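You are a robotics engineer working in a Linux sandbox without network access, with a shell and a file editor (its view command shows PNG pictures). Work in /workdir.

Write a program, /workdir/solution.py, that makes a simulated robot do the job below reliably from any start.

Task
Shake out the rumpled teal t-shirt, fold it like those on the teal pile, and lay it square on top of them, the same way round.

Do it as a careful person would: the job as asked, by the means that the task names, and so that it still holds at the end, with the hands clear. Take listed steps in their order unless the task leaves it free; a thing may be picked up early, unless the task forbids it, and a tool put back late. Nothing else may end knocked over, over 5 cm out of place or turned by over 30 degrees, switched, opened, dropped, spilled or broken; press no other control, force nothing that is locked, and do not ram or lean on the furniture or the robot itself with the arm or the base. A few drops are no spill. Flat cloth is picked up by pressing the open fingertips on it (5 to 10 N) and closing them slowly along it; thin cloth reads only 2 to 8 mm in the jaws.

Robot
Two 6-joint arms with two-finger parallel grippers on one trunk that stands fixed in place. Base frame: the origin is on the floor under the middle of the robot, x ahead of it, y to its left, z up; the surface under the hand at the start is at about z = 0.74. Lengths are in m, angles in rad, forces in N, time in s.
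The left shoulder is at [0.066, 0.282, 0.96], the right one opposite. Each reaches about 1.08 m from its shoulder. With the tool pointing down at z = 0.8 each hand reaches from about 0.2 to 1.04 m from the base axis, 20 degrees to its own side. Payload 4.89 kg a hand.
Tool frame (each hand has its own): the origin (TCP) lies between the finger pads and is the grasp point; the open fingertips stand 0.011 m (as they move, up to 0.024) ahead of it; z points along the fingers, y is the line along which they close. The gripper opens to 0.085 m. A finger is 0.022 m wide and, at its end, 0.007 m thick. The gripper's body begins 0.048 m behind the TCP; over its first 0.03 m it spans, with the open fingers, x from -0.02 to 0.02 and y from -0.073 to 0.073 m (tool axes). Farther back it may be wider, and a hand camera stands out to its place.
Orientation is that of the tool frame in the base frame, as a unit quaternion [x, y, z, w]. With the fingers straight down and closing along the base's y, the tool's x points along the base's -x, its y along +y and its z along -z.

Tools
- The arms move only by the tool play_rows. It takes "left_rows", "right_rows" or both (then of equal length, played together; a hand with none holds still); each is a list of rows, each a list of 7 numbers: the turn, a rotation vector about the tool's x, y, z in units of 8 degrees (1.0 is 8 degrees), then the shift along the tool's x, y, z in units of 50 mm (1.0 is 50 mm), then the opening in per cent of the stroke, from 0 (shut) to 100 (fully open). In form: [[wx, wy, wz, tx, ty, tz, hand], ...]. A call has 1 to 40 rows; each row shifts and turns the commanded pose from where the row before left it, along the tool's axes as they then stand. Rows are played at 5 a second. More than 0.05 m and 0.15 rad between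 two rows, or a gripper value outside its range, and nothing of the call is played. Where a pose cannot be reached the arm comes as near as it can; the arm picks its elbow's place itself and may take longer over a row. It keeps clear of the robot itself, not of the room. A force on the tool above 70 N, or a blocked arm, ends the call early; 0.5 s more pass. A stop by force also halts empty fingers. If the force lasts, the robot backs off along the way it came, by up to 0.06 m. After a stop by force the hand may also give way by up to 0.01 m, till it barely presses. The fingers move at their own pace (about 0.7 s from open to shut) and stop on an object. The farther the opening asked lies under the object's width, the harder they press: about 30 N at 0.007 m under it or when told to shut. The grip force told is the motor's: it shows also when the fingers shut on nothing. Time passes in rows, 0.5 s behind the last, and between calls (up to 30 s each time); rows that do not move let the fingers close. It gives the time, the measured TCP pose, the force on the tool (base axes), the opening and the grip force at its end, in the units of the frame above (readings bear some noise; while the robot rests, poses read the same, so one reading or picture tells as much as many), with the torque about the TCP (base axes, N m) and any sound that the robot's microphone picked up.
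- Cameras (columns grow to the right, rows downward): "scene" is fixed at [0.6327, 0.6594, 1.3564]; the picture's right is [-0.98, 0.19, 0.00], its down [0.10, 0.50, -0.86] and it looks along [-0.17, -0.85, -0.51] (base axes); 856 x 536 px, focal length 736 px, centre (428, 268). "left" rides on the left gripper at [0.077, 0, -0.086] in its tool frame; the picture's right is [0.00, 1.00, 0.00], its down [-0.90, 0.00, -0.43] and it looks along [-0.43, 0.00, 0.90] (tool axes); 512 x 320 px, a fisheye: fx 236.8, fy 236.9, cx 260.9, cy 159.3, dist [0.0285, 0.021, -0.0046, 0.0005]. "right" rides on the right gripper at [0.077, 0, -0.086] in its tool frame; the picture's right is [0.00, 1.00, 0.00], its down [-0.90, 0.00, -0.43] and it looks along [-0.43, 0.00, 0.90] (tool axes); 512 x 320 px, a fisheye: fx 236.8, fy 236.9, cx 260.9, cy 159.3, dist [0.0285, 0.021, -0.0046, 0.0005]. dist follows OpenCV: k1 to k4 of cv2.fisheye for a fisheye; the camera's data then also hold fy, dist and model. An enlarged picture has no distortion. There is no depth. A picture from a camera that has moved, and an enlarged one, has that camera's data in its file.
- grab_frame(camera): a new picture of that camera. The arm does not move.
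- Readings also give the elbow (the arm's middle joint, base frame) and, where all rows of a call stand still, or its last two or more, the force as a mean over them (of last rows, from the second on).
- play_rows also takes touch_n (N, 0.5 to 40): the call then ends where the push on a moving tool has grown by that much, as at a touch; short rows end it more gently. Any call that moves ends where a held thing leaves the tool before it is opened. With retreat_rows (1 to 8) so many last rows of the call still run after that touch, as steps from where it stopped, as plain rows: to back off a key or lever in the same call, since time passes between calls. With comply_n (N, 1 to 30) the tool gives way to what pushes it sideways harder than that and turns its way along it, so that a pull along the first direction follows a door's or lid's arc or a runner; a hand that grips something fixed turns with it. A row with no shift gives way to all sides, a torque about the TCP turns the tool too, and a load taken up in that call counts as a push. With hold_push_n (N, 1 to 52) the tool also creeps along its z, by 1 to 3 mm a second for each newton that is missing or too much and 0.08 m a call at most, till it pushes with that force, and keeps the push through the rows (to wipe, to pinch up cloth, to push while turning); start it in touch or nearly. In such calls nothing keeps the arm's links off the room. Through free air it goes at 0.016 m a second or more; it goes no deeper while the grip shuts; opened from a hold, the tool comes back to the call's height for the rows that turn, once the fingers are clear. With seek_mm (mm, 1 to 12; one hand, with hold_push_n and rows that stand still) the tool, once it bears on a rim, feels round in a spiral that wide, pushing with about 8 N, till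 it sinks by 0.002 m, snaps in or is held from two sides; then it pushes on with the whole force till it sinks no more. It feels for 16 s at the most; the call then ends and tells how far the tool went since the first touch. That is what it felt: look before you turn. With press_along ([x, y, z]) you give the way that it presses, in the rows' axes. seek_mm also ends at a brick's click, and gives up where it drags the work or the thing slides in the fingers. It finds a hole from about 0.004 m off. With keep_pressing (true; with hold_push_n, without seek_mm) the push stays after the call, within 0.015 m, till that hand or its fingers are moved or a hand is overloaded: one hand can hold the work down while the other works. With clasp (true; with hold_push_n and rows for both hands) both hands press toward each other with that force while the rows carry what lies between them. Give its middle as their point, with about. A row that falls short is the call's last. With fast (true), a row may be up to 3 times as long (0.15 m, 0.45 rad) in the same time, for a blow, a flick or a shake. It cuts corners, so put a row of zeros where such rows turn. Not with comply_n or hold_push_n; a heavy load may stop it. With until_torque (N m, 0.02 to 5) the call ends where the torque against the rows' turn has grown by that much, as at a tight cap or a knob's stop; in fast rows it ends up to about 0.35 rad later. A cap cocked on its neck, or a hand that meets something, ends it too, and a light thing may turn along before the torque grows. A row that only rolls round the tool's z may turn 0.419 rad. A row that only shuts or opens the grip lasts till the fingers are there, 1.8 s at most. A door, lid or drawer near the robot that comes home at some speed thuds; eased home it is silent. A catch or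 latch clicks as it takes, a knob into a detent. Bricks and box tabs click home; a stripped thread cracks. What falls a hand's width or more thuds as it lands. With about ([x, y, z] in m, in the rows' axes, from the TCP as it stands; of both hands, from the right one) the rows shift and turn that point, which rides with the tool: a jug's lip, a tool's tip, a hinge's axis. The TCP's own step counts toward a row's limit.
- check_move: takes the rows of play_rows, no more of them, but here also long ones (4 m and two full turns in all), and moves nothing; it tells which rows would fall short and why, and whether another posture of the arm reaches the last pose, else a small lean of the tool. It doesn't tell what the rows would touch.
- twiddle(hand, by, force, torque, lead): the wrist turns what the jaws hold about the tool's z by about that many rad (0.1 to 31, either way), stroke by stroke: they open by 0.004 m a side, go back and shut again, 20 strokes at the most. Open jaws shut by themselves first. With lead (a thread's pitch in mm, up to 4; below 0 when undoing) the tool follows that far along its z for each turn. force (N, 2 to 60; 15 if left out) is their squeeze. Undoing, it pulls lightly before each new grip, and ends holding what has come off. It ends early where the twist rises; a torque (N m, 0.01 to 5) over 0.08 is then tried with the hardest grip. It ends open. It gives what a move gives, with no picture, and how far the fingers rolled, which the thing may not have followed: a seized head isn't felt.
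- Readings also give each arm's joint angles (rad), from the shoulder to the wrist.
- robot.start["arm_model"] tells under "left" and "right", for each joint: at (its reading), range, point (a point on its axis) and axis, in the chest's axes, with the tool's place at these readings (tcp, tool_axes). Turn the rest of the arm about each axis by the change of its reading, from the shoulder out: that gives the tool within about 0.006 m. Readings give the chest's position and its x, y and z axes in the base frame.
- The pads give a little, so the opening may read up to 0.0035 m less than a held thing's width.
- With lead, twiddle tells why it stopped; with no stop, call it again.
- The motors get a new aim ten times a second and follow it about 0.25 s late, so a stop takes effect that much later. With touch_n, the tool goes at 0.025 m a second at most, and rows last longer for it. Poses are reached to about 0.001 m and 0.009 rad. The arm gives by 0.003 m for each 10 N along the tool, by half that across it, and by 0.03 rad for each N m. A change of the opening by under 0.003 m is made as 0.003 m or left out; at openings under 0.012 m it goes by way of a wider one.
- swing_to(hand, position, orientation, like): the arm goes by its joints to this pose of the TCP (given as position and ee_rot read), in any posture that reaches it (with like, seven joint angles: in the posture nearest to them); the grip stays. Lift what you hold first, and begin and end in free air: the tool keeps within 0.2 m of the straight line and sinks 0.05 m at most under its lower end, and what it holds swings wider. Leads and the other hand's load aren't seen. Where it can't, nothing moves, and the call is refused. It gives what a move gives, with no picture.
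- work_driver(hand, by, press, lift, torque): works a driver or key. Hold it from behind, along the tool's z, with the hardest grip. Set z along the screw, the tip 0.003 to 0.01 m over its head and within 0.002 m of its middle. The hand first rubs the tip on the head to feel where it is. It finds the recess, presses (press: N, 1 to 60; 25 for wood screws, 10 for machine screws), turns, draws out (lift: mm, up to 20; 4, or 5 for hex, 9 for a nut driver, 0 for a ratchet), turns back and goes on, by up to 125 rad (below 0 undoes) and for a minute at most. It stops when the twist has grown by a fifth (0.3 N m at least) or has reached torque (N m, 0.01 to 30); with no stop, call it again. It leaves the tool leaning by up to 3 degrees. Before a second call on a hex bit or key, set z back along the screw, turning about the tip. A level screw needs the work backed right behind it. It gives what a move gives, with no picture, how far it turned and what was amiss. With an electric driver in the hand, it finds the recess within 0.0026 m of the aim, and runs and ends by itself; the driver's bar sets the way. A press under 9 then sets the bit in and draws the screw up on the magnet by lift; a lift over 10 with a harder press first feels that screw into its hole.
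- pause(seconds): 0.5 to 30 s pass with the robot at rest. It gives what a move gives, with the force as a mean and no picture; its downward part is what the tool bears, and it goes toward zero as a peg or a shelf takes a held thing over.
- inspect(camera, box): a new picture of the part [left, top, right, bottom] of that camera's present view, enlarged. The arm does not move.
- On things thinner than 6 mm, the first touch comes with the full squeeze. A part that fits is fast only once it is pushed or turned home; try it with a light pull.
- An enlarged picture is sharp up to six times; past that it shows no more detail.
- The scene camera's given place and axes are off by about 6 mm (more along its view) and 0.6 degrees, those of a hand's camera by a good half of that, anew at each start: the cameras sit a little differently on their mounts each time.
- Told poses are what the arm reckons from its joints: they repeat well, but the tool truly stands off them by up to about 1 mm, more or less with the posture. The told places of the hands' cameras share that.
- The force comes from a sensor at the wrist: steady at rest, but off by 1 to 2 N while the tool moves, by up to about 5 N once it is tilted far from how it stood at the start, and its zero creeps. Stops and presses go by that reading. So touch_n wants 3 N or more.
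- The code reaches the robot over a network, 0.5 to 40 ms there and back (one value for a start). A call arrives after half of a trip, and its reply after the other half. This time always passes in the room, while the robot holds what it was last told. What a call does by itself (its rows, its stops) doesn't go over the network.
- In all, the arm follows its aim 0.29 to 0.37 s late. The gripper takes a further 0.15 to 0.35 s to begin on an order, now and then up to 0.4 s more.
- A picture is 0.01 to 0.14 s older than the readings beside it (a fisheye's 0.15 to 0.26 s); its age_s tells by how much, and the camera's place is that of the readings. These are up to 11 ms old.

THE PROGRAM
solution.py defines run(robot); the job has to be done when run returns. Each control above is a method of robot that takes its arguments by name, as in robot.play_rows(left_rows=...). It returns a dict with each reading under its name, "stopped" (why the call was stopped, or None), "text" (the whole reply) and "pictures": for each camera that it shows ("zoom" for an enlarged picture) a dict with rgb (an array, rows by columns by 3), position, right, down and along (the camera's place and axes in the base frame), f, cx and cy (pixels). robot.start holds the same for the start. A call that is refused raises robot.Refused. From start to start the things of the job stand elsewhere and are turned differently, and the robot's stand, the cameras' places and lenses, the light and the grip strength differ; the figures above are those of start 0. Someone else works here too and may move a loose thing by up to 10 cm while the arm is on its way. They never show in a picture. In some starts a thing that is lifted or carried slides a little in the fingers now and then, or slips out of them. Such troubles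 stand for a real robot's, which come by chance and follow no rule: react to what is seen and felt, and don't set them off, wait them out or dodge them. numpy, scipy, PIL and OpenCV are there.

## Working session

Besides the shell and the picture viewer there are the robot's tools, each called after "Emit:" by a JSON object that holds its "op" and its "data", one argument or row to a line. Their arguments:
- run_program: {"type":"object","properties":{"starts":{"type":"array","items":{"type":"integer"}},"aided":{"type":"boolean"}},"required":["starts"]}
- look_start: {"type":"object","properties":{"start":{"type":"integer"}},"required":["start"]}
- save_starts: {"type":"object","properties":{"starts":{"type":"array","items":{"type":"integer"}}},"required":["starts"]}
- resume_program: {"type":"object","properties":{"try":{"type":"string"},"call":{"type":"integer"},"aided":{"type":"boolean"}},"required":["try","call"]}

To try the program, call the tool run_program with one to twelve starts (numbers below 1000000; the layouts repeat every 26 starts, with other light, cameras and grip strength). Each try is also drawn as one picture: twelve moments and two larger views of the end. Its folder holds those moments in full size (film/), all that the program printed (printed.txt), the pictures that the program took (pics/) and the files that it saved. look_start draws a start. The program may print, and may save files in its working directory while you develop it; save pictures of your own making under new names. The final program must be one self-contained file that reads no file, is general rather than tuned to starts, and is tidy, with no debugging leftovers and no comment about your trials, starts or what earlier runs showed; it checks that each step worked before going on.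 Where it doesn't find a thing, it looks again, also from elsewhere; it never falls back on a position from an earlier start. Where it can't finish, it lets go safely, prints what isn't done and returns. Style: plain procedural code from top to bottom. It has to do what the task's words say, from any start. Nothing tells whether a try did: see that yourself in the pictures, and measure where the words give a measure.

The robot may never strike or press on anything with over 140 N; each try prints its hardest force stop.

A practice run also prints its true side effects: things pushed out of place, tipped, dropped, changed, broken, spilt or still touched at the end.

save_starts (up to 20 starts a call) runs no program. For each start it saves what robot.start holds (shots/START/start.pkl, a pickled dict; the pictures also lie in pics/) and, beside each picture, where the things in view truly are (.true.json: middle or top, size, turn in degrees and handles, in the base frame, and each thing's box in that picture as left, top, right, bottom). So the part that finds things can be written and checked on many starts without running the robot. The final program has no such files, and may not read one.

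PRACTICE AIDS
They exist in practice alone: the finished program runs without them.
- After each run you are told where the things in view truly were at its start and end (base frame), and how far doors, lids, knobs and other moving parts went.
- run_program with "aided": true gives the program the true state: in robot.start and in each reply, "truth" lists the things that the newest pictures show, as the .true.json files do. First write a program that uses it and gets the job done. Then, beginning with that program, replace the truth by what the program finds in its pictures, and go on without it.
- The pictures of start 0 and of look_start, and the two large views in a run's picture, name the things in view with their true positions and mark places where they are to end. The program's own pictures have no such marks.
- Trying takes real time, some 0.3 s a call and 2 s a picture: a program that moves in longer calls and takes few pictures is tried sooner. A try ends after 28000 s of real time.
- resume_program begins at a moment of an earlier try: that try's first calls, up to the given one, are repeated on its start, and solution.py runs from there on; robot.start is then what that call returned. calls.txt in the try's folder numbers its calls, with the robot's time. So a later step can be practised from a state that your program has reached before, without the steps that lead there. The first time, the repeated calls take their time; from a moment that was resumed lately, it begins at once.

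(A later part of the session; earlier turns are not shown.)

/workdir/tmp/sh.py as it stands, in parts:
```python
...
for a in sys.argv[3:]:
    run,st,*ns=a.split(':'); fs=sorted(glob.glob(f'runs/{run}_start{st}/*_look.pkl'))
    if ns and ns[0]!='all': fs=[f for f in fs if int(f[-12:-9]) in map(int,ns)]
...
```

View /workdir/tmp/m1.png

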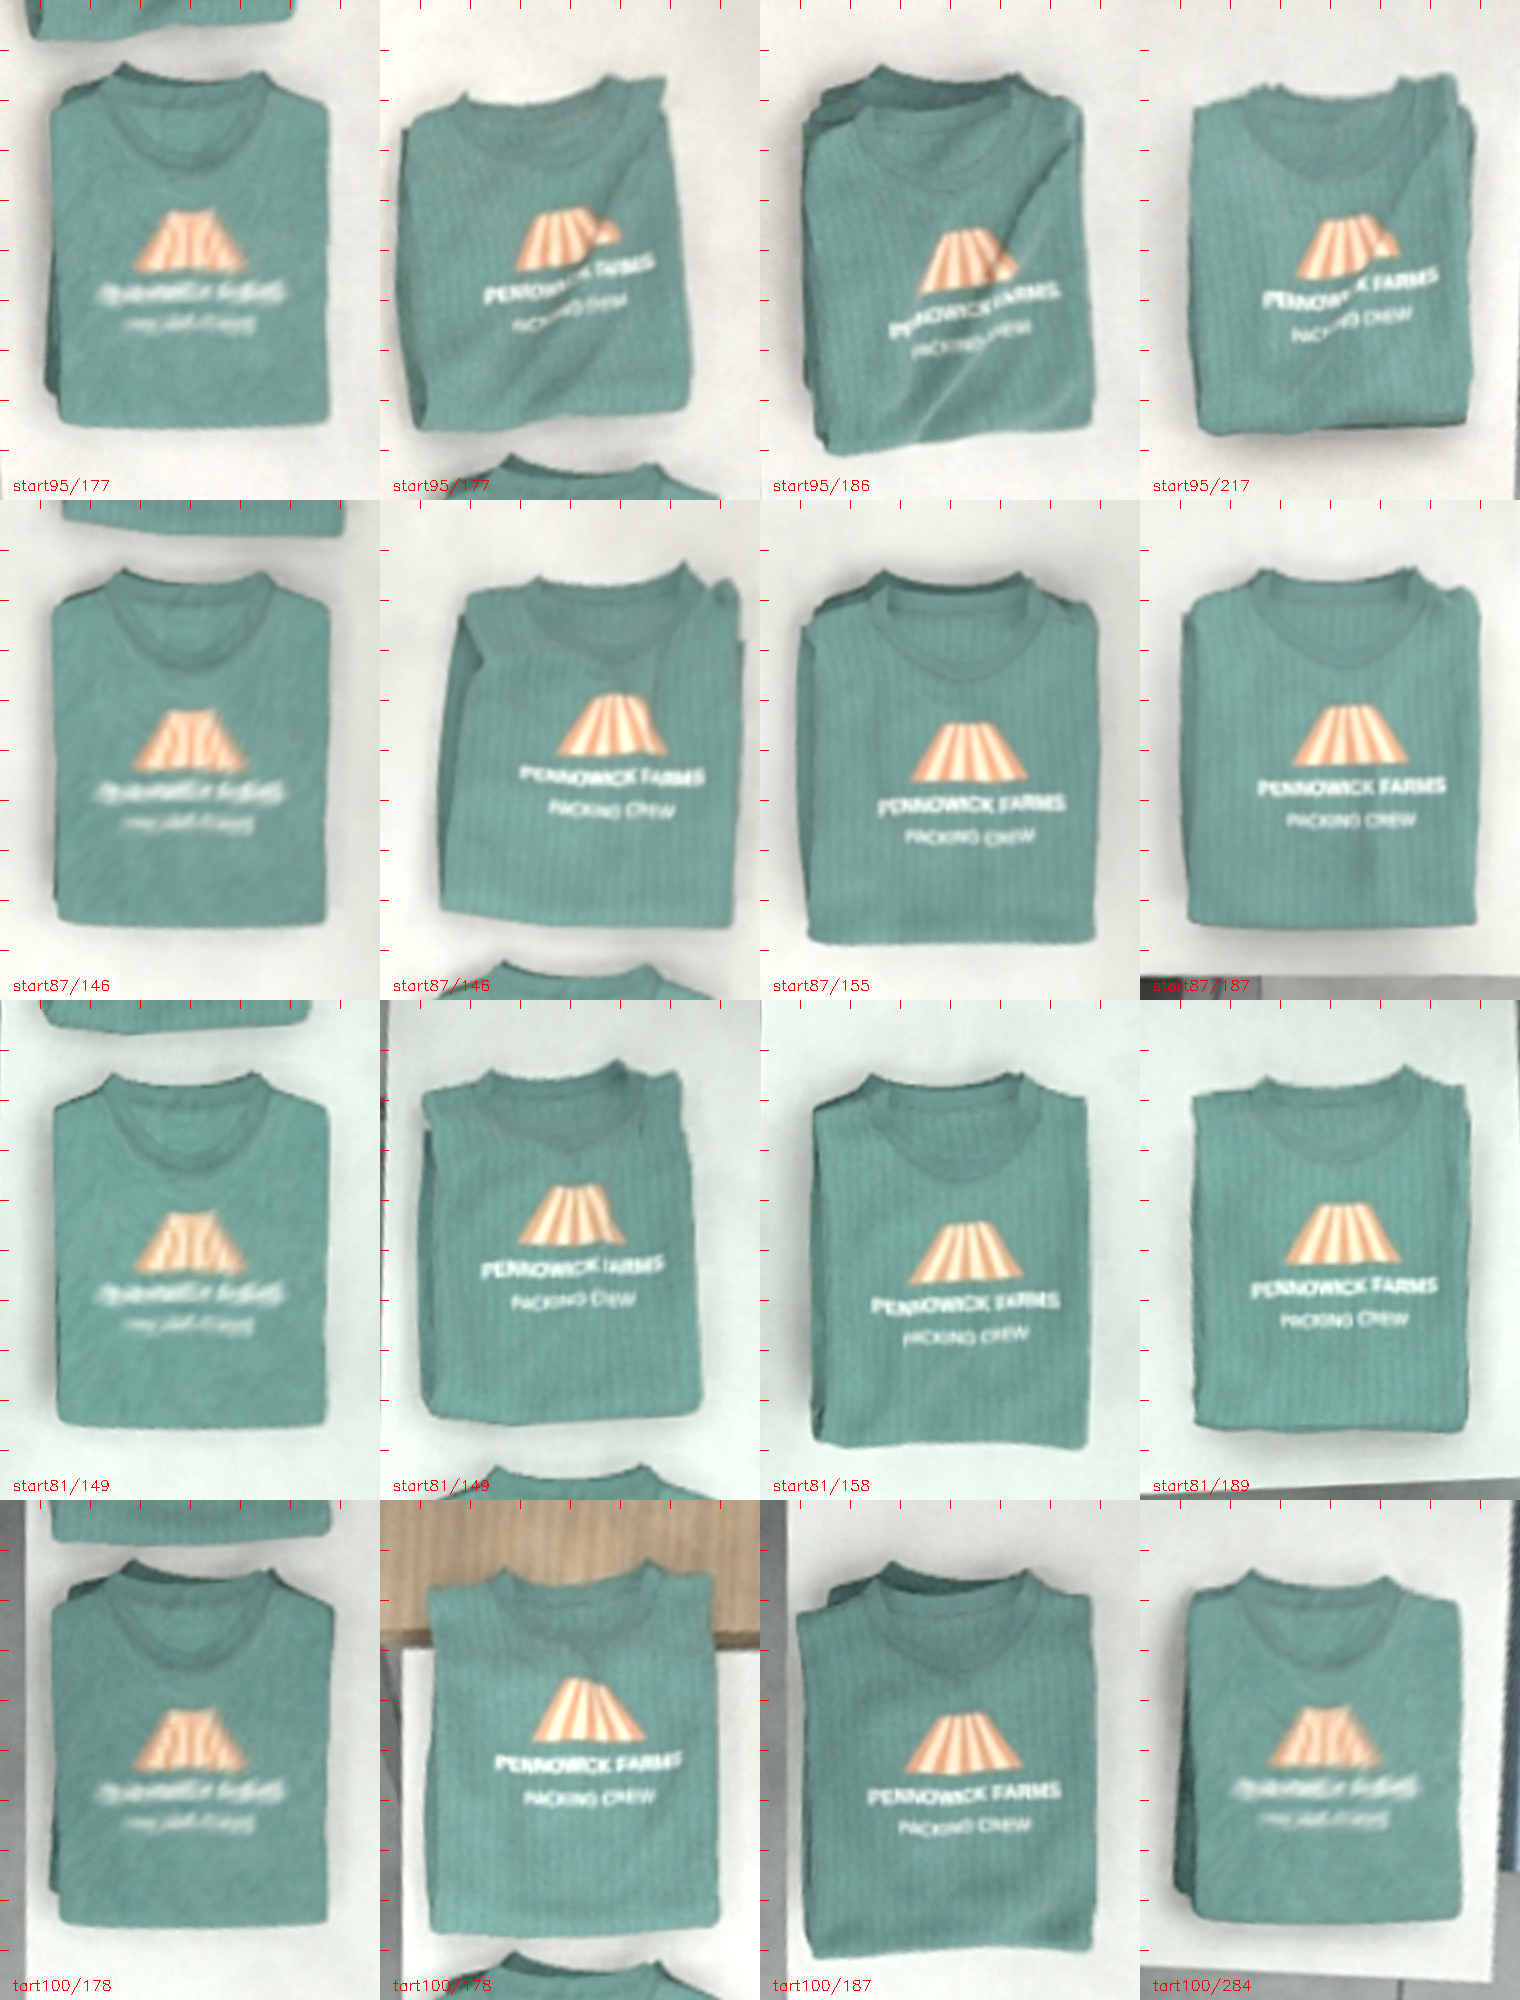

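```bash
cd /workdir && for s in 95 81 87 100; do echo "## $s"; grep -A22 "== fold_collar_over" runs/024_start$s/log.txt | cut -c1-210 | sed -E 's/([0-9]\.[0-9]{4})[0-9]+/\1/g' | grep -v "fit " | head -22; done; cat tmp/snap.py
```

```text
## 95
== fold_collar_over 121 []
   pinch {'left': ([0.621, -0.309], 90), 'right': ([0.829, -0.316], 90)}
122 pinch<fold_collar_over[6] t=227.5 R2212 | l [0.617, -0.297, 0.832] F[0.2, -0.7, 0.1] w0.0561 | r [0.831, -0.304, 0.83] F[0.0, 0.5, 0.1] w0.0563
123 pinch<fold_collar_over[10] t=231.0 R2267 | l [0.617, -0.275, 0.769] F[0.4, -2.2, 7.9] w0.0035 | r [0.833, -0.283, 0.768] F[-0.5, -1.6, 6.7] w0.0044
   yaws [0, 0]
124 fold_collar_over<next_step[18] t=236.8 R2335 | l [0.614, 0.057, 0.91] F[0.9, -1.3, 0.7] w0.0033 | r [0.828, 0.042, 0.911] F[0.6, 0.5, -0.4] w0.004
125 take_views<glance[0] t=237.8 R2346 | l [0.614, 0.057, 0.91] F[0.5, -1.5, 0.7] w0.0033 | r [0.828, 0.042, 0.911] F[0.4, 0.5, -0.6] w0.004
      T 127 [[0.672, 0.229, 0.751], [0.772, 0.203, 0.745], [0.633, 0.0, 0.799], [0.631, -0.042, 0.749]] [0.719, 0.045, 0.894] 0.3
   end_of 0.5599
   sides_at (array([-0.1131]), array([0.1518]))
128 fold_collar_over<next_step[11] t=241.0 R2386 | l [0.635, 0.244, 0.785] F[2.5, -1.2, 1.6] w0.0033 | r [0.843, 0.224, 0.785] F[2.7, 1.1, 0.7] w0.004
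130 release<fold_collar_over[7] t=243.6 R2413 | l [0.635, 0.284, 0.864] F[2.7, -1.2, 0.3] w0.026 | r [0.841, 0.264, 0.864] F[3.1, 1.6, -0.2] w0.0253
-> folded
131 look<next_step[5] t=246.8 R2416 | l [0.602, 0.252, 1.319] F[0.0, -0.3, 0.6] w0.0851 | r [0.602, -0.19, 1.319] F[0.0, -0.2, 0.5] w0.0851
132 take_views<look[0] t=247.8 R2417 | l [0.602, 0.252, 1.319] F[0.4, -0.5, 0.6] w0.0851 | r [0.602, -0.19, 1.319] F[0.0, -0.1, 0.6] w0.0851
      T 134 [[0.672, 0.229, 0.75], [0.775, 0.205, 0.744], [0.659, 0.14, 0.771], [0.645, 0.079, 0.749]] [0.738, 0.259, 0.742] 0.27
   print_area 0.0098
   sides_at (array([-0.1328, -0.1378, -0.1403, -0.1428, -0.1428]), array([0.1346, 0.1396, 0.1471, 0.1446, 0.1371]))
   centred (array([0.7451  , 0.0913, 3.1540]), array([0.2675, 0.2775, 0.2875, 0.2875, 0.28  ]))
   sides_at (array([-0.1350, -0.1393, -0.1411, -0.1405, -0.1424,
       -0.1367]), array([0.1325, 0.1381, 0.1438  , 0.1444, 0.1425,
       0.1357]))
## 81
== fold_collar_over 91 []
   pinch {'left': ([0.56, -0.146], 91), 'right': ([0.772, -0.148], 91)}
 92 pinch<fold_collar_over[5] t=159.0 R1425 | l [0.56, -0.132, 0.83] F[0.0, -0.2, 0.4] w0.0562 | r [0.778, -0.134, 0.832] F[0.5, -0.3, 1.3] w0.0562
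 93 pinch<fold_collar_over[10] t=163.3 R1468 | l [0.56, -0.112, 0.768] F[0.1, -2.5, 6.2] w0.0043 | r [0.778, -0.114, 0.769] F[0.7, -1.9, 8.3] w0.007
   yaws [1, 1]
 94 fold_collar_over<next_step[19] t=168.8 R1546 | l [0.555, 0.113, 0.911] F[1.0, -0.3, 0.0] w0.0031 | r [0.775, 0.101, 0.909] F[-0.7, -1.1, 0.7] w0.0039
 95 take_views<glance[0] t=169.8 R1562 | l [0.556, 0.113, 0.911] F[1.0, -0.4, 0.0] w0.0031 | r [0.775, 0.101, 0.908] F[-0.7, -1.3, 0.6] w0.0039
      T 97 [[0.614, 0.277, 0.749], [0.706, 0.284, 0.747], [0.58, 0.084, 0.801], [0.645, 0.107, 0.751]] [0.659, 0.098, 0.893] 0.28
   end_of 0.4491
   sides_at (array([-0.1207]), array([0.1417]))
 98 fold_collar_over<next_step[10] t=173.7 R1615 | l [0.563, 0.297, 0.785] F[1.7, 0.9, 1.4] w0.0031 | r [0.78, 0.271, 0.781] F[-1.1, -3.9, 1.9] w0.0039
100 release<fold_collar_over[7] t=180.8 R1709 | l [0.563, 0.338, 0.864] F[0.8, 1.0, -0.3] w0.0254 | r [0.779, 0.312, 0.861] F[0.1, -3.1, 0.6] w0.0257
-> folded
101 look<next_step[5] t=183.5 R1714 | l [0.601, 0.397, 1.321] F[-0.3, 0.4, 0.2] w0.085 | r [0.599, -0.045, 1.319] F[0.6, -0.8, -0.4] w0.0846
102 take_views<look[0] t=184.6 R1716 | l [0.6, 0.397, 1.321] F[0.2, 0.5, 0.0] w0.085 | r [0.599, -0.045, 1.319] F[0.6, -0.5, -0.4] w0.0846
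      T 104 [[0.613, 0.277, 0.749], [0.704, 0.287, 0.746], [0.595, 0.222, 0.756], [0.623, 0.207, 0.751]] [0.665, 0.35, 0.742] 0.27
   print_area 0.0113
   sides_at (array([-0.1256, -0.1306, -0.1356, -0.1406, -0.1456]), array([0.1343, 0.1368, 0.1368, 0.1368, 0.1318]))
   centred (array([0.6752, 0.1664, 3.1874]), array([0.26  , 0.2675, 0.2725, 0.2775, 0.2775]))
   sides_at (array([-0.1286, -0.1338, -0.1339, -0.1365, -0.1366,
       -0.1393 ]), array([0.1291, 0.1340, 0.1388, 0.1388, 0.1387,
       0.1335]))
## 87
== fold_collar_over 91 []
   pinch {'left': ([0.437, -0.153], 90), 'right': ([0.656, -0.155], 90)}
 92 pinch<fold_collar_over[6] t=152.3 R1308 | l [0.437, -0.14, 0.83] F[0.1, 0.4, -0.3] w0.0563 | r [0.66, -0.143, 0.83] F[-0.2, -0.4, 0.3] w0.0563
 93 pinch<fold_collar_over[10] t=155.9 R1343 | l [0.437, -0.12, 0.769] F[-0.3, -2.4, 8.3] w0.0059 | r [0.662, -0.121, 0.769] F[0.2, -2.0, 8.1] w0.0036
   yaws [0, 1]
 94 fold_collar_over<next_step[17] t=160.9 R1421 | l [0.434, 0.205, 0.91] F[0.5, -0.5, -0.4] w0.0028 | r [0.657, 0.198, 0.91] F[-0.5, 0.0, 0.5] w0.0036
 95 take_views<glance[0] t=161.9 R1431 | l [0.434, 0.205, 0.91] F[0.7, -0.4, -0.4] w0.0028 | r [0.657, 0.198, 0.909] F[-0.4, -0.1, 0.4] w0.0036
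      T 97 [[0.493, 0.372, 0.751], [0.632, 0.371, 0.748], [0.485, 0.181, 0.802], [0.586, 0.195, 0.76]] [0.545, 0.189, 0.896] 0.3
   end_of 0.5464
   sides_at (array([-0.1229]), array([0.1620]))
 98 fold_collar_over<next_step[10] t=164.9 R1477 | l [0.453, 0.388, 0.786] F[3.0, 1.2, 1.2] w0.0025 | r [0.672, 0.367, 0.785] F[-0.9, 0.0, 1.6] w0.0036
100 release<fold_collar_over[7] t=168.1 R1516 | l [0.453, 0.428, 0.866] F[2.5, 0.3, 1.0] w0.0255 | r [0.671, 0.404, 0.856] F[-0.4, 0.5, 0.4] w0.0255
      > right hand out of reach, approached as far as the arm can: row 7 (row 7: joint 3 at its end (1 is at the shoulder); short by 0.009 m and 0.0 rad)
-> folded
101 look<next_step[5] t=171.4 R1520 | l [0.392, 0.4, 1.32] F[0.1, 0.6, -0.3] w0.0851 | r [0.389, -0.04, 1.32] F[0.0, -0.1, 0.7] w0.0851
102 take_views<look[0] t=172.4 R1521 | l [0.392, 0.4, 1.32] F[0.0, 0.9, -0.6] w0.0851 | r [0.389, -0.04, 1.32] F[0.3, -0.1, -0.1] w0.0851
      T 104 [[0.491, 0.373, 0.748], [0.626, 0.371, 0.747], [0.506, 0.313, 0.752], [0.595, 0.298, 0.744]] [0.567, 0.424, 0.742] 0.29
   print_area 0.0106
   sides_at (array([-0.1407, -0.1457, -0.1482, -0.1457, -0.1457]), array([0.1417, 0.1492, 0.1542, 0.1517, 0.1492]))
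   centred (array([0.5585 , 0.2464, 3.1353]), array([0.2825, 0.295 , 0.3025, 0.2975, 0.295 ]))
   sides_at (array([-0.1420, -0.1473, -0.1501, -0.1504, -0.1483  ,
       -0.1486]), array([0.1405, 0.1476, 0.1523, 0.1520, 0.1492,
## 100
== fold_collar_over 120 []
   pinch {'left': ([0.504, -0.388], 90), 'right': ([0.731, -0.39], 90)}
121 pinch<fold_collar_over[5] t=216.8 R1983 | l [0.498, -0.375, 0.832] F[0.0, 1.0, 1.7] w0.056 | r [0.729, -0.377, 0.831] F[0.0, -0.1, 0.4] w0.056
122 pinch<fold_collar_over[10] t=221.3 R2137 | l [0.499, -0.355, 0.769] F[0.6, 0.7, 8.7] w0.004 | r [0.733, -0.357, 0.768] F[-0.7, -2.0, 8.5] w0.0068
   yaws [0, 0]
123 fold_collar_over<next_step[15] t=225.2 R2264 | l [0.499, 0.118, 0.912] F[0.6, 1.0, 1.0] w0.0036 | r [0.73, 0.113, 0.909] F[-0.9, 0.2, 0.0] w0.0051
124 take_views<glance[0] t=226.2 R2277 | l [0.5, 0.118, 0.912] F[0.4, 0.9, 0.9] w0.0036 | r [0.73, 0.113, 0.91] F[-0.9, -0.4, 0.3] w0.0051
      T 126 [[0.557, 0.246, 0.754], [0.669, 0.246, 0.76], [0.546, 0.111, 0.824], [0.622, 0.142, 0.765]] [0.626, 0.099, 0.897] 0.28
   end_of 0.6781
   sides_at (array([-0.1370]), array([0.1429]))
127 fold_collar_over<next_step[10] t=229.3 R2324 | l [0.5, 0.286, 0.786] F[3.8, -0.4, 0.8] w0.0036 | r [0.73, 0.269, 0.789] F[-1.0, -0.3, 1.9] w0.0051
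129 release<fold_collar_over[7] t=231.9 R2358 | l [0.499, 0.326, 0.865] F[2.2, -0.5, 0.3] w0.0256 | r [0.729, 0.309, 0.869] F[-0.5, 0.4, 0.4] w0.0253
-> folded
130 look<next_step[6] t=234.7 R2364 | l [0.601, 0.057, 1.322] F[-0.6, 0.8, 0.9] w0.0851 | r [0.605, -0.384, 1.32] F[-0.3, -0.2, 0.6] w0.0851
131 take_views<look[0] t=235.7 R2365 | l [0.601, 0.058, 1.32] F[0.0, 1.0, 1.3] w0.0851 | r [0.605, -0.384, 1.32] F[-0.1, -0.1, -0.1] w0.0851
      T 133 [[0.561, 0.244, 0.749], [0.65, 0.247, 0.747], [0.552, 0.23, 0.756], [0.596, 0.22, 0.744]] [0.62, 0.324, 0.742] 0.3
   print_area 0.0115
   sides_at (array([-0.1449, -0.1424, -0.1424, -0.1449, -0.1449]), array([0.1475, 0.1400, 0.1450, 0.1475, 0.1450]))
   centred (array([0.6132   , 0.1574, 3.1415]), array([0.2925, 0.2825, 0.2875, 0.2925, 0.29  ]))
   sides_at (array([-0.1455, -0.143 , -0.143 , -0.1455, -0.1455, -0.1455]), array([0.147 , 0.137 , 0.142 , 0.1445, 0.1445, 0.142 ]))
   centred (array([0.6141, 0.1574, 3.1443]), array([0.2925, 0.28  , 0.285 , 0.29  , 0.29  , 0.2875]))
   end_of -0.1918
"""snap.py SCALE COLS run:start:lo-hi[:cam]  -> tmp/m2.png ; picture numbers as in pics/"""
import sys,cv2,numpy as np,glob,os
sc=float(sys.argv[1]); c=int(sys.argv[2]); ts=[]
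for a in sys.argv[3:]:
    run,st,rng,*cam=a.split(':'); cam=cam[0] if cam else 'scene'
    want=set()
    for r in rng.split(','):
        lo,hi=(r.split('-')*2)[:2] if '-' not in r else r.split('-'); want|=set(range(int(lo),int(hi)+1))
    for f in sorted(glob.glob(f'runs/{run}_start{st}/pics/*_{cam}.png')):
        n=int(os.path.basename(f).split('_')[0])
        if n in want:
            im=cv2.imread(f); im=cv2.resize(im,(int(856*sc),int(536*sc)),interpolation=cv2.INTER_AREA); cv2.putText(im,f'{st}:{n}',(3,16),0,0.6,(0,0,255),2); ts.append(im)
ts+=[ts[0]*0]*(-len(ts)%c)
cv2.imwrite('tmp/m2.png',np.vstack([np.hstack(ts[i:i+c]) for i in range(0,len(ts),c)]))
```

```bash
cd /workdir && ls runs/024_start95/pics | grep png | tr '\n' ' '; echo; ls runs/024_start87/pics | grep png | tr '\n' ' '; grep -n "grab_frame" runs/024_start95/calls.txt | head -60 | tr '\n' ';' | cut -c1-2500
```

```text
000_left.png 000_right.png 000_scene.png 003_left.png 004_right.png 008_right.png 011_left.png 012_right.png 013_scene.png 022_right.png 030_scene.png 032_scene.png 037_left.png 038_right.png 039_scene.png 050_left.png 058_scene.png 060_scene.png 065_left.png 066_right.png 067_scene.png 076_left.png 084_scene.png 086_scene.png 091_left.png 092_right.png 093_scene.png 103_left.png 110_scene.png 112_scene.png 116_left.png 117_right.png 118_scene.png 124_scene.png 126_scene.png 130_left.png 131_right.png 132_scene.png 136_scene.png 140_left.png 141_right.png 142_scene.png 148_left.png 149_right.png 151_scene.png 155_left.png 156_right.png 157_scene.png 159_left.png 160_right.png 163_right.png 164_scene.png 167_right.png 168_scene.png 176_right.png 177_scene.png 196_right.png 197_scene.png 200_right.png 201_scene.png 205_scene.png 209_right.png 210_scene.png 213_right.png 214_scene.png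 232_right.png 233_scene.png 241_right.png 242_scene.png 
000_left.png 000_right.png 000_scene.png 003_left.png 004_right.png 007_right.png 011_left.png 012_right.png 013_scene.png 022_right.png 030_scene.png 032_scene.png 037_left.png 038_right.png 039_scene.png 050_left.png 058_scene.png 060_scene.png 065_left.png 066_right.png 067_scene.png 073_scene.png 075_scene.png 079_left.png 080_right.png 081_scene.png 087_scene.png 089_scene.png 093_left.png 094_right.png 095_scene.png 100_scene.png 104_left.png 105_right.png 106_scene.png 112_left.png 113_right.png 115_scene.png 119_left.png 120_right.png 121_scene.png 123_left.png 124_right.png 127_right.png 128_scene.png 131_right.png 132_scene.png 141_right.png 142_scene.png 161_right.png 162_scene.png 165_right.png 166_scene.png 171_scene.png 175_right.png 176_scene.png 179_right.png 180_scene.png 199_right.png 200_scene.png 208_right.png 209_scene.png 3:3 2.4 s grab_frame;4:4 2.5 s grab_frame;7:7 5.5 s grab_frame;10:10 8.4 s grab_frame;11:11 8.4 s grab_frame;12:12 8.6 s grab_frame;19:19 22.4 s grab_frame;25:25 36.9 s grab_frame;27:27 40.3 s grab_frame;31:31 47.4 s grab_frame;32:32 47.5 s grab_frame;33:33 47.6 s grab_frame;41:41 68.7 s grab_frame;47:47 83.5 s grab_frame;49:49 87.4 s grab_frame;53:53 93.0 s grab_frame;54:54 93.0 s grab_frame;55:55 93.1 s grab_frame;62:62 108.0 s grab_frame;68:68 122.9 s grab_frame;70:70 126.4 s grab_frame;74:74 137.1 s grab_frame;75:75 137.2 s grab_frame;76:76 137.3 s grab_frame;84:84 158.4 s grab_frame;90:90 174.2 s grab_frame;92:92 178.1 s grab_frame;96:96 185.3 s grab_frame;97:97 185.3 s grab_frame;98:98 185.5 s grab_frame;103:103 198.7 s grab_frame;105:105 202.3 s grab_frame;109:109 207.7 s grab_frame;110:110 207.7 s grab_frame;111:111 207.8 s grab_frame;115:115 218.7 s grab_frame;119:119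 224.4 s grab_frame;120:120 224.4 s grab_frame;121:121 224.5 s grab_frame;126:126 237.8 s grab_frame;127:127 237.8 s grab_frame;129:129 241.0 s grab_frame;133:133 247.8 s grab_frame;134:134 247.9 s grab_frame;135:135 248.0 s grab_frame;137:137 249.1 s grab_frame;138:138 249.1 s grab_frame;141:141 252.4 s grab_frame;142:142 252.6 s grab_frame;145:145 255.4 s grab_frame;146:146 255.6 s grab_frame;154:154 268.2 s grab_frame;155:155 268.4 s grab_frame;173:173 293.1 s grab_frame;174:174 293.2 s grab_frame;177:177 295.1 s grab_frame;178:178 295.2 s grab_frame;182:182 307.6 s grab_frame;186:186 319.3 s grab_frame;187:187 319.4 s grab_frame;
```

```bash
cd /workdir && python3 - <<'EOF'
import cv2,numpy as np
def row(d,names):
    ts=[]
    for n in names:
        im=cv2.imread(f'runs/024_start{d}/pics/{n}.png')
        if 'scene' in n: im=im[200:536,150:690]
        im=cv2.resize(im,(512,320),interpolation=cv2.INTER_AREA); cv2.putText(im,f'{d}:{n}',(3,16),0,0.6,(0,0,255),2); ts.append(im)
    return np.hstack(ts)
cv2.imwrite('tmp/m2.png',np.vstack([row(95,['142_scene','148_left','149_right']),row(95,['151_scene','157_scene','205_scene']),row(87,['106_scene','112_left','113_right']),row(87,['115_scene','121_scene','171_scene'])]))
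EOF
```

```text
(no output)
```

View /workdir/tmp/m2.png

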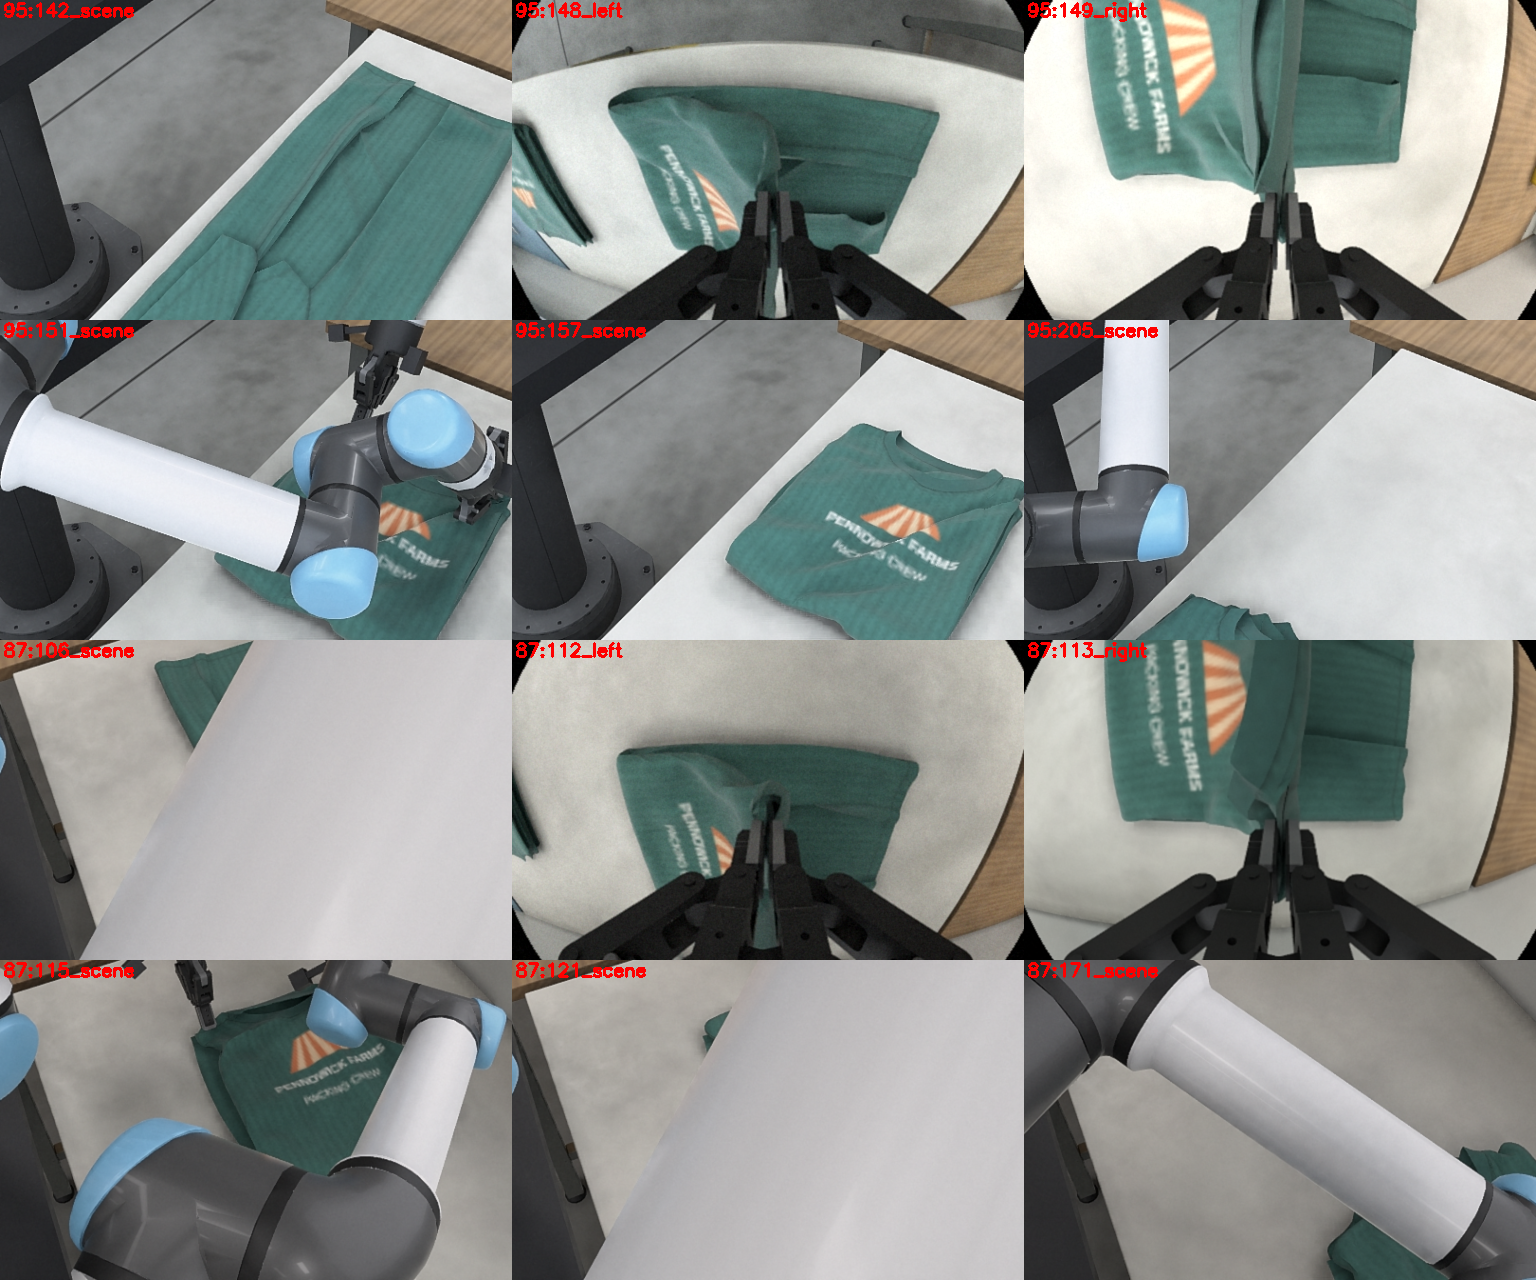

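```bash
cd /workdir && for s in 78 91 95 100; do echo $s $(ls runs/024_start$s/*.pkl | sed 's/.*\///; s/_look.pkl//' | tr '\n' ' '); done; FIT=o python3 tmp/sh.py 0.9 4 024:78:all
```

```text
78 004 007 011 019 032 040 053 062 075 088 101 114 127 140 148 161 169 182 191 204
91 004 007 011 019 032 040 053 062 075 083 096 105 110 123 131 144 153 166 179 189
95 004 007 011 019 032 041 054 062 075 084 097 110 120 127 134 138 141 145 154 173 177 186 190 208 217
100 004 007 011 019 032 040 053 061 074 083 096 109 119 126 133 137 140 144 153 174 178 187 191 195 205 209 227 236 241 249 262 271 284
```

View /workdir/tmp/m1.png

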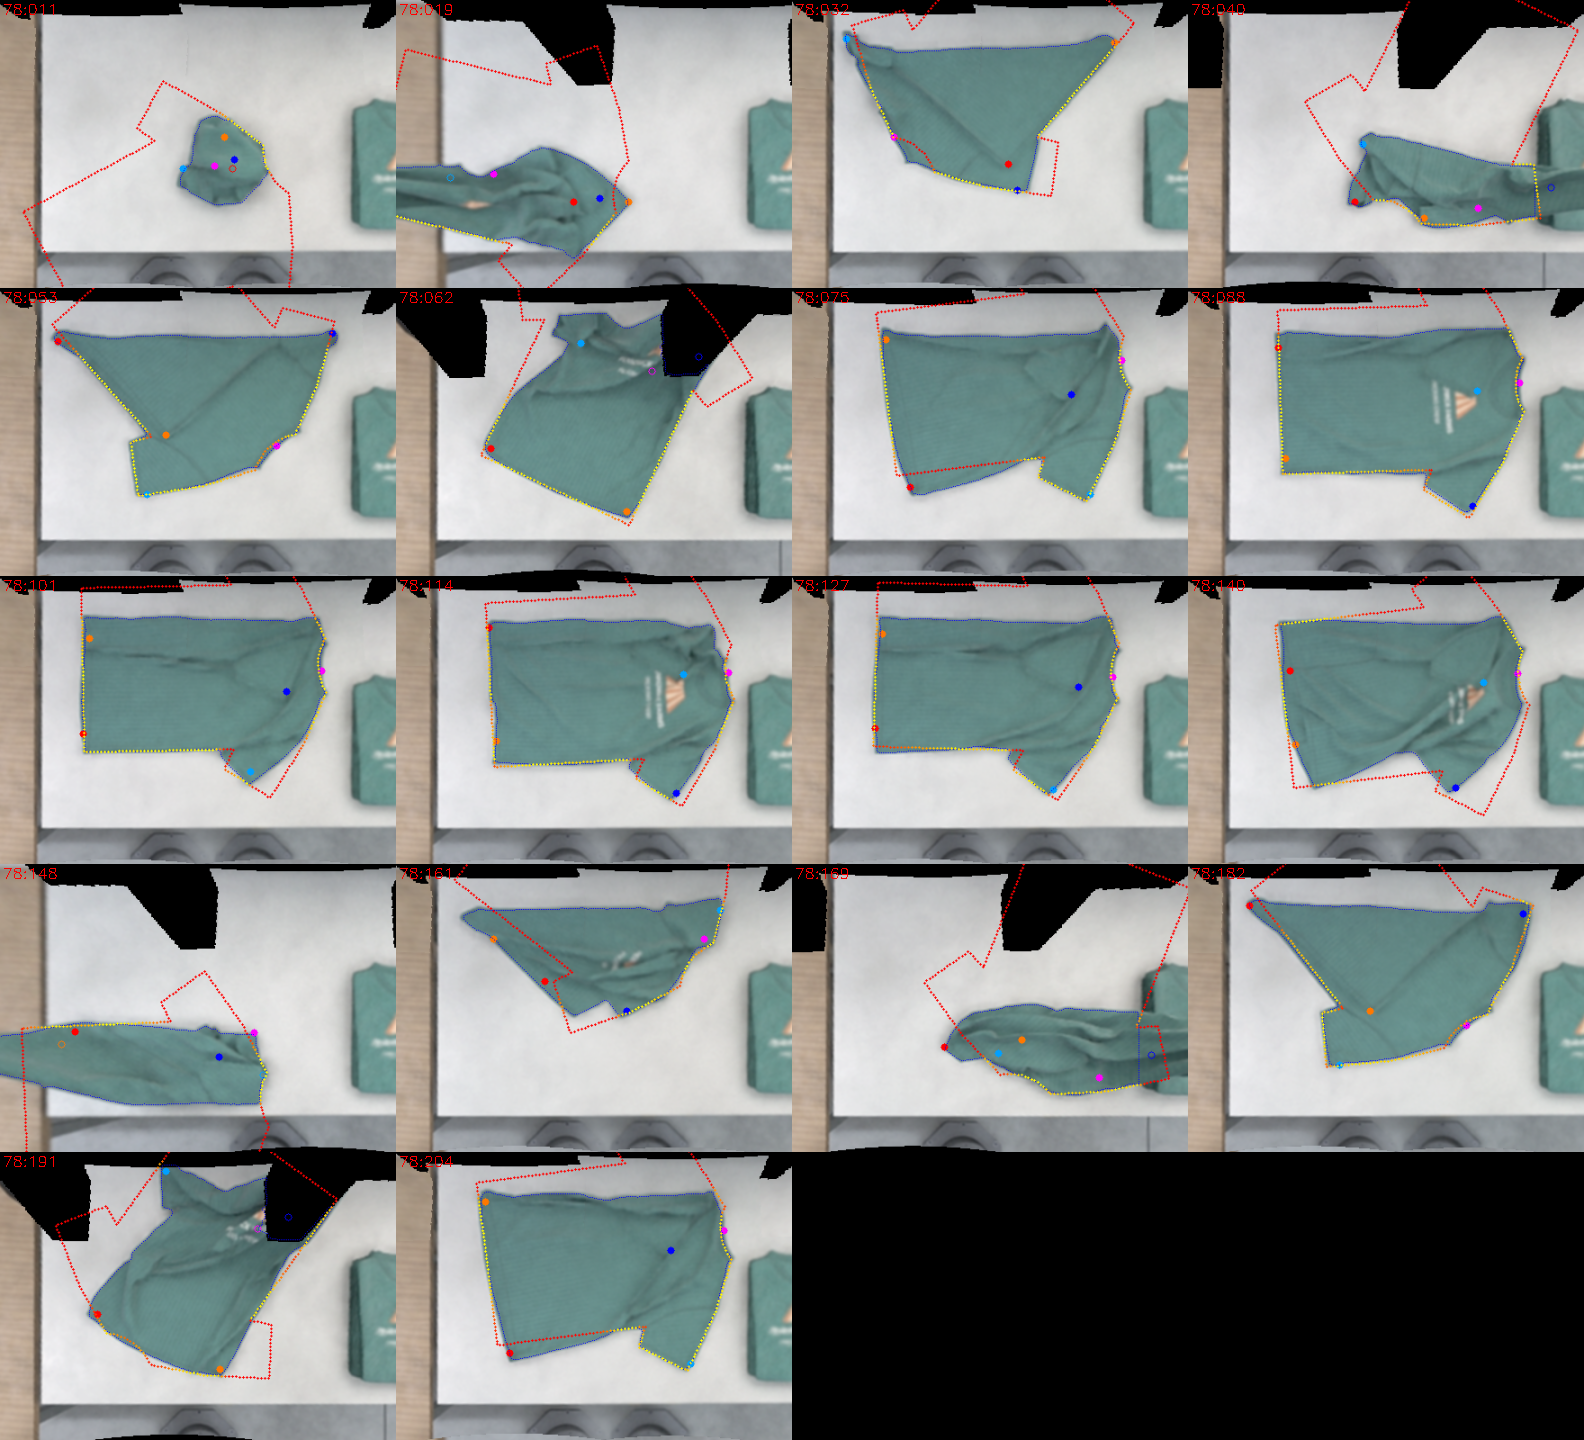

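```bash
cd /workdir && FIT=o python3 tmp/sh.py 0.9 4 024:91:32:53:62:75:96:123:144:153:166:179:189 024:95:32:41:54:75:84:97:110:120 024:100:32:53:74:262:271:284 024:81:54:67:80
```

```text
(no output)
```

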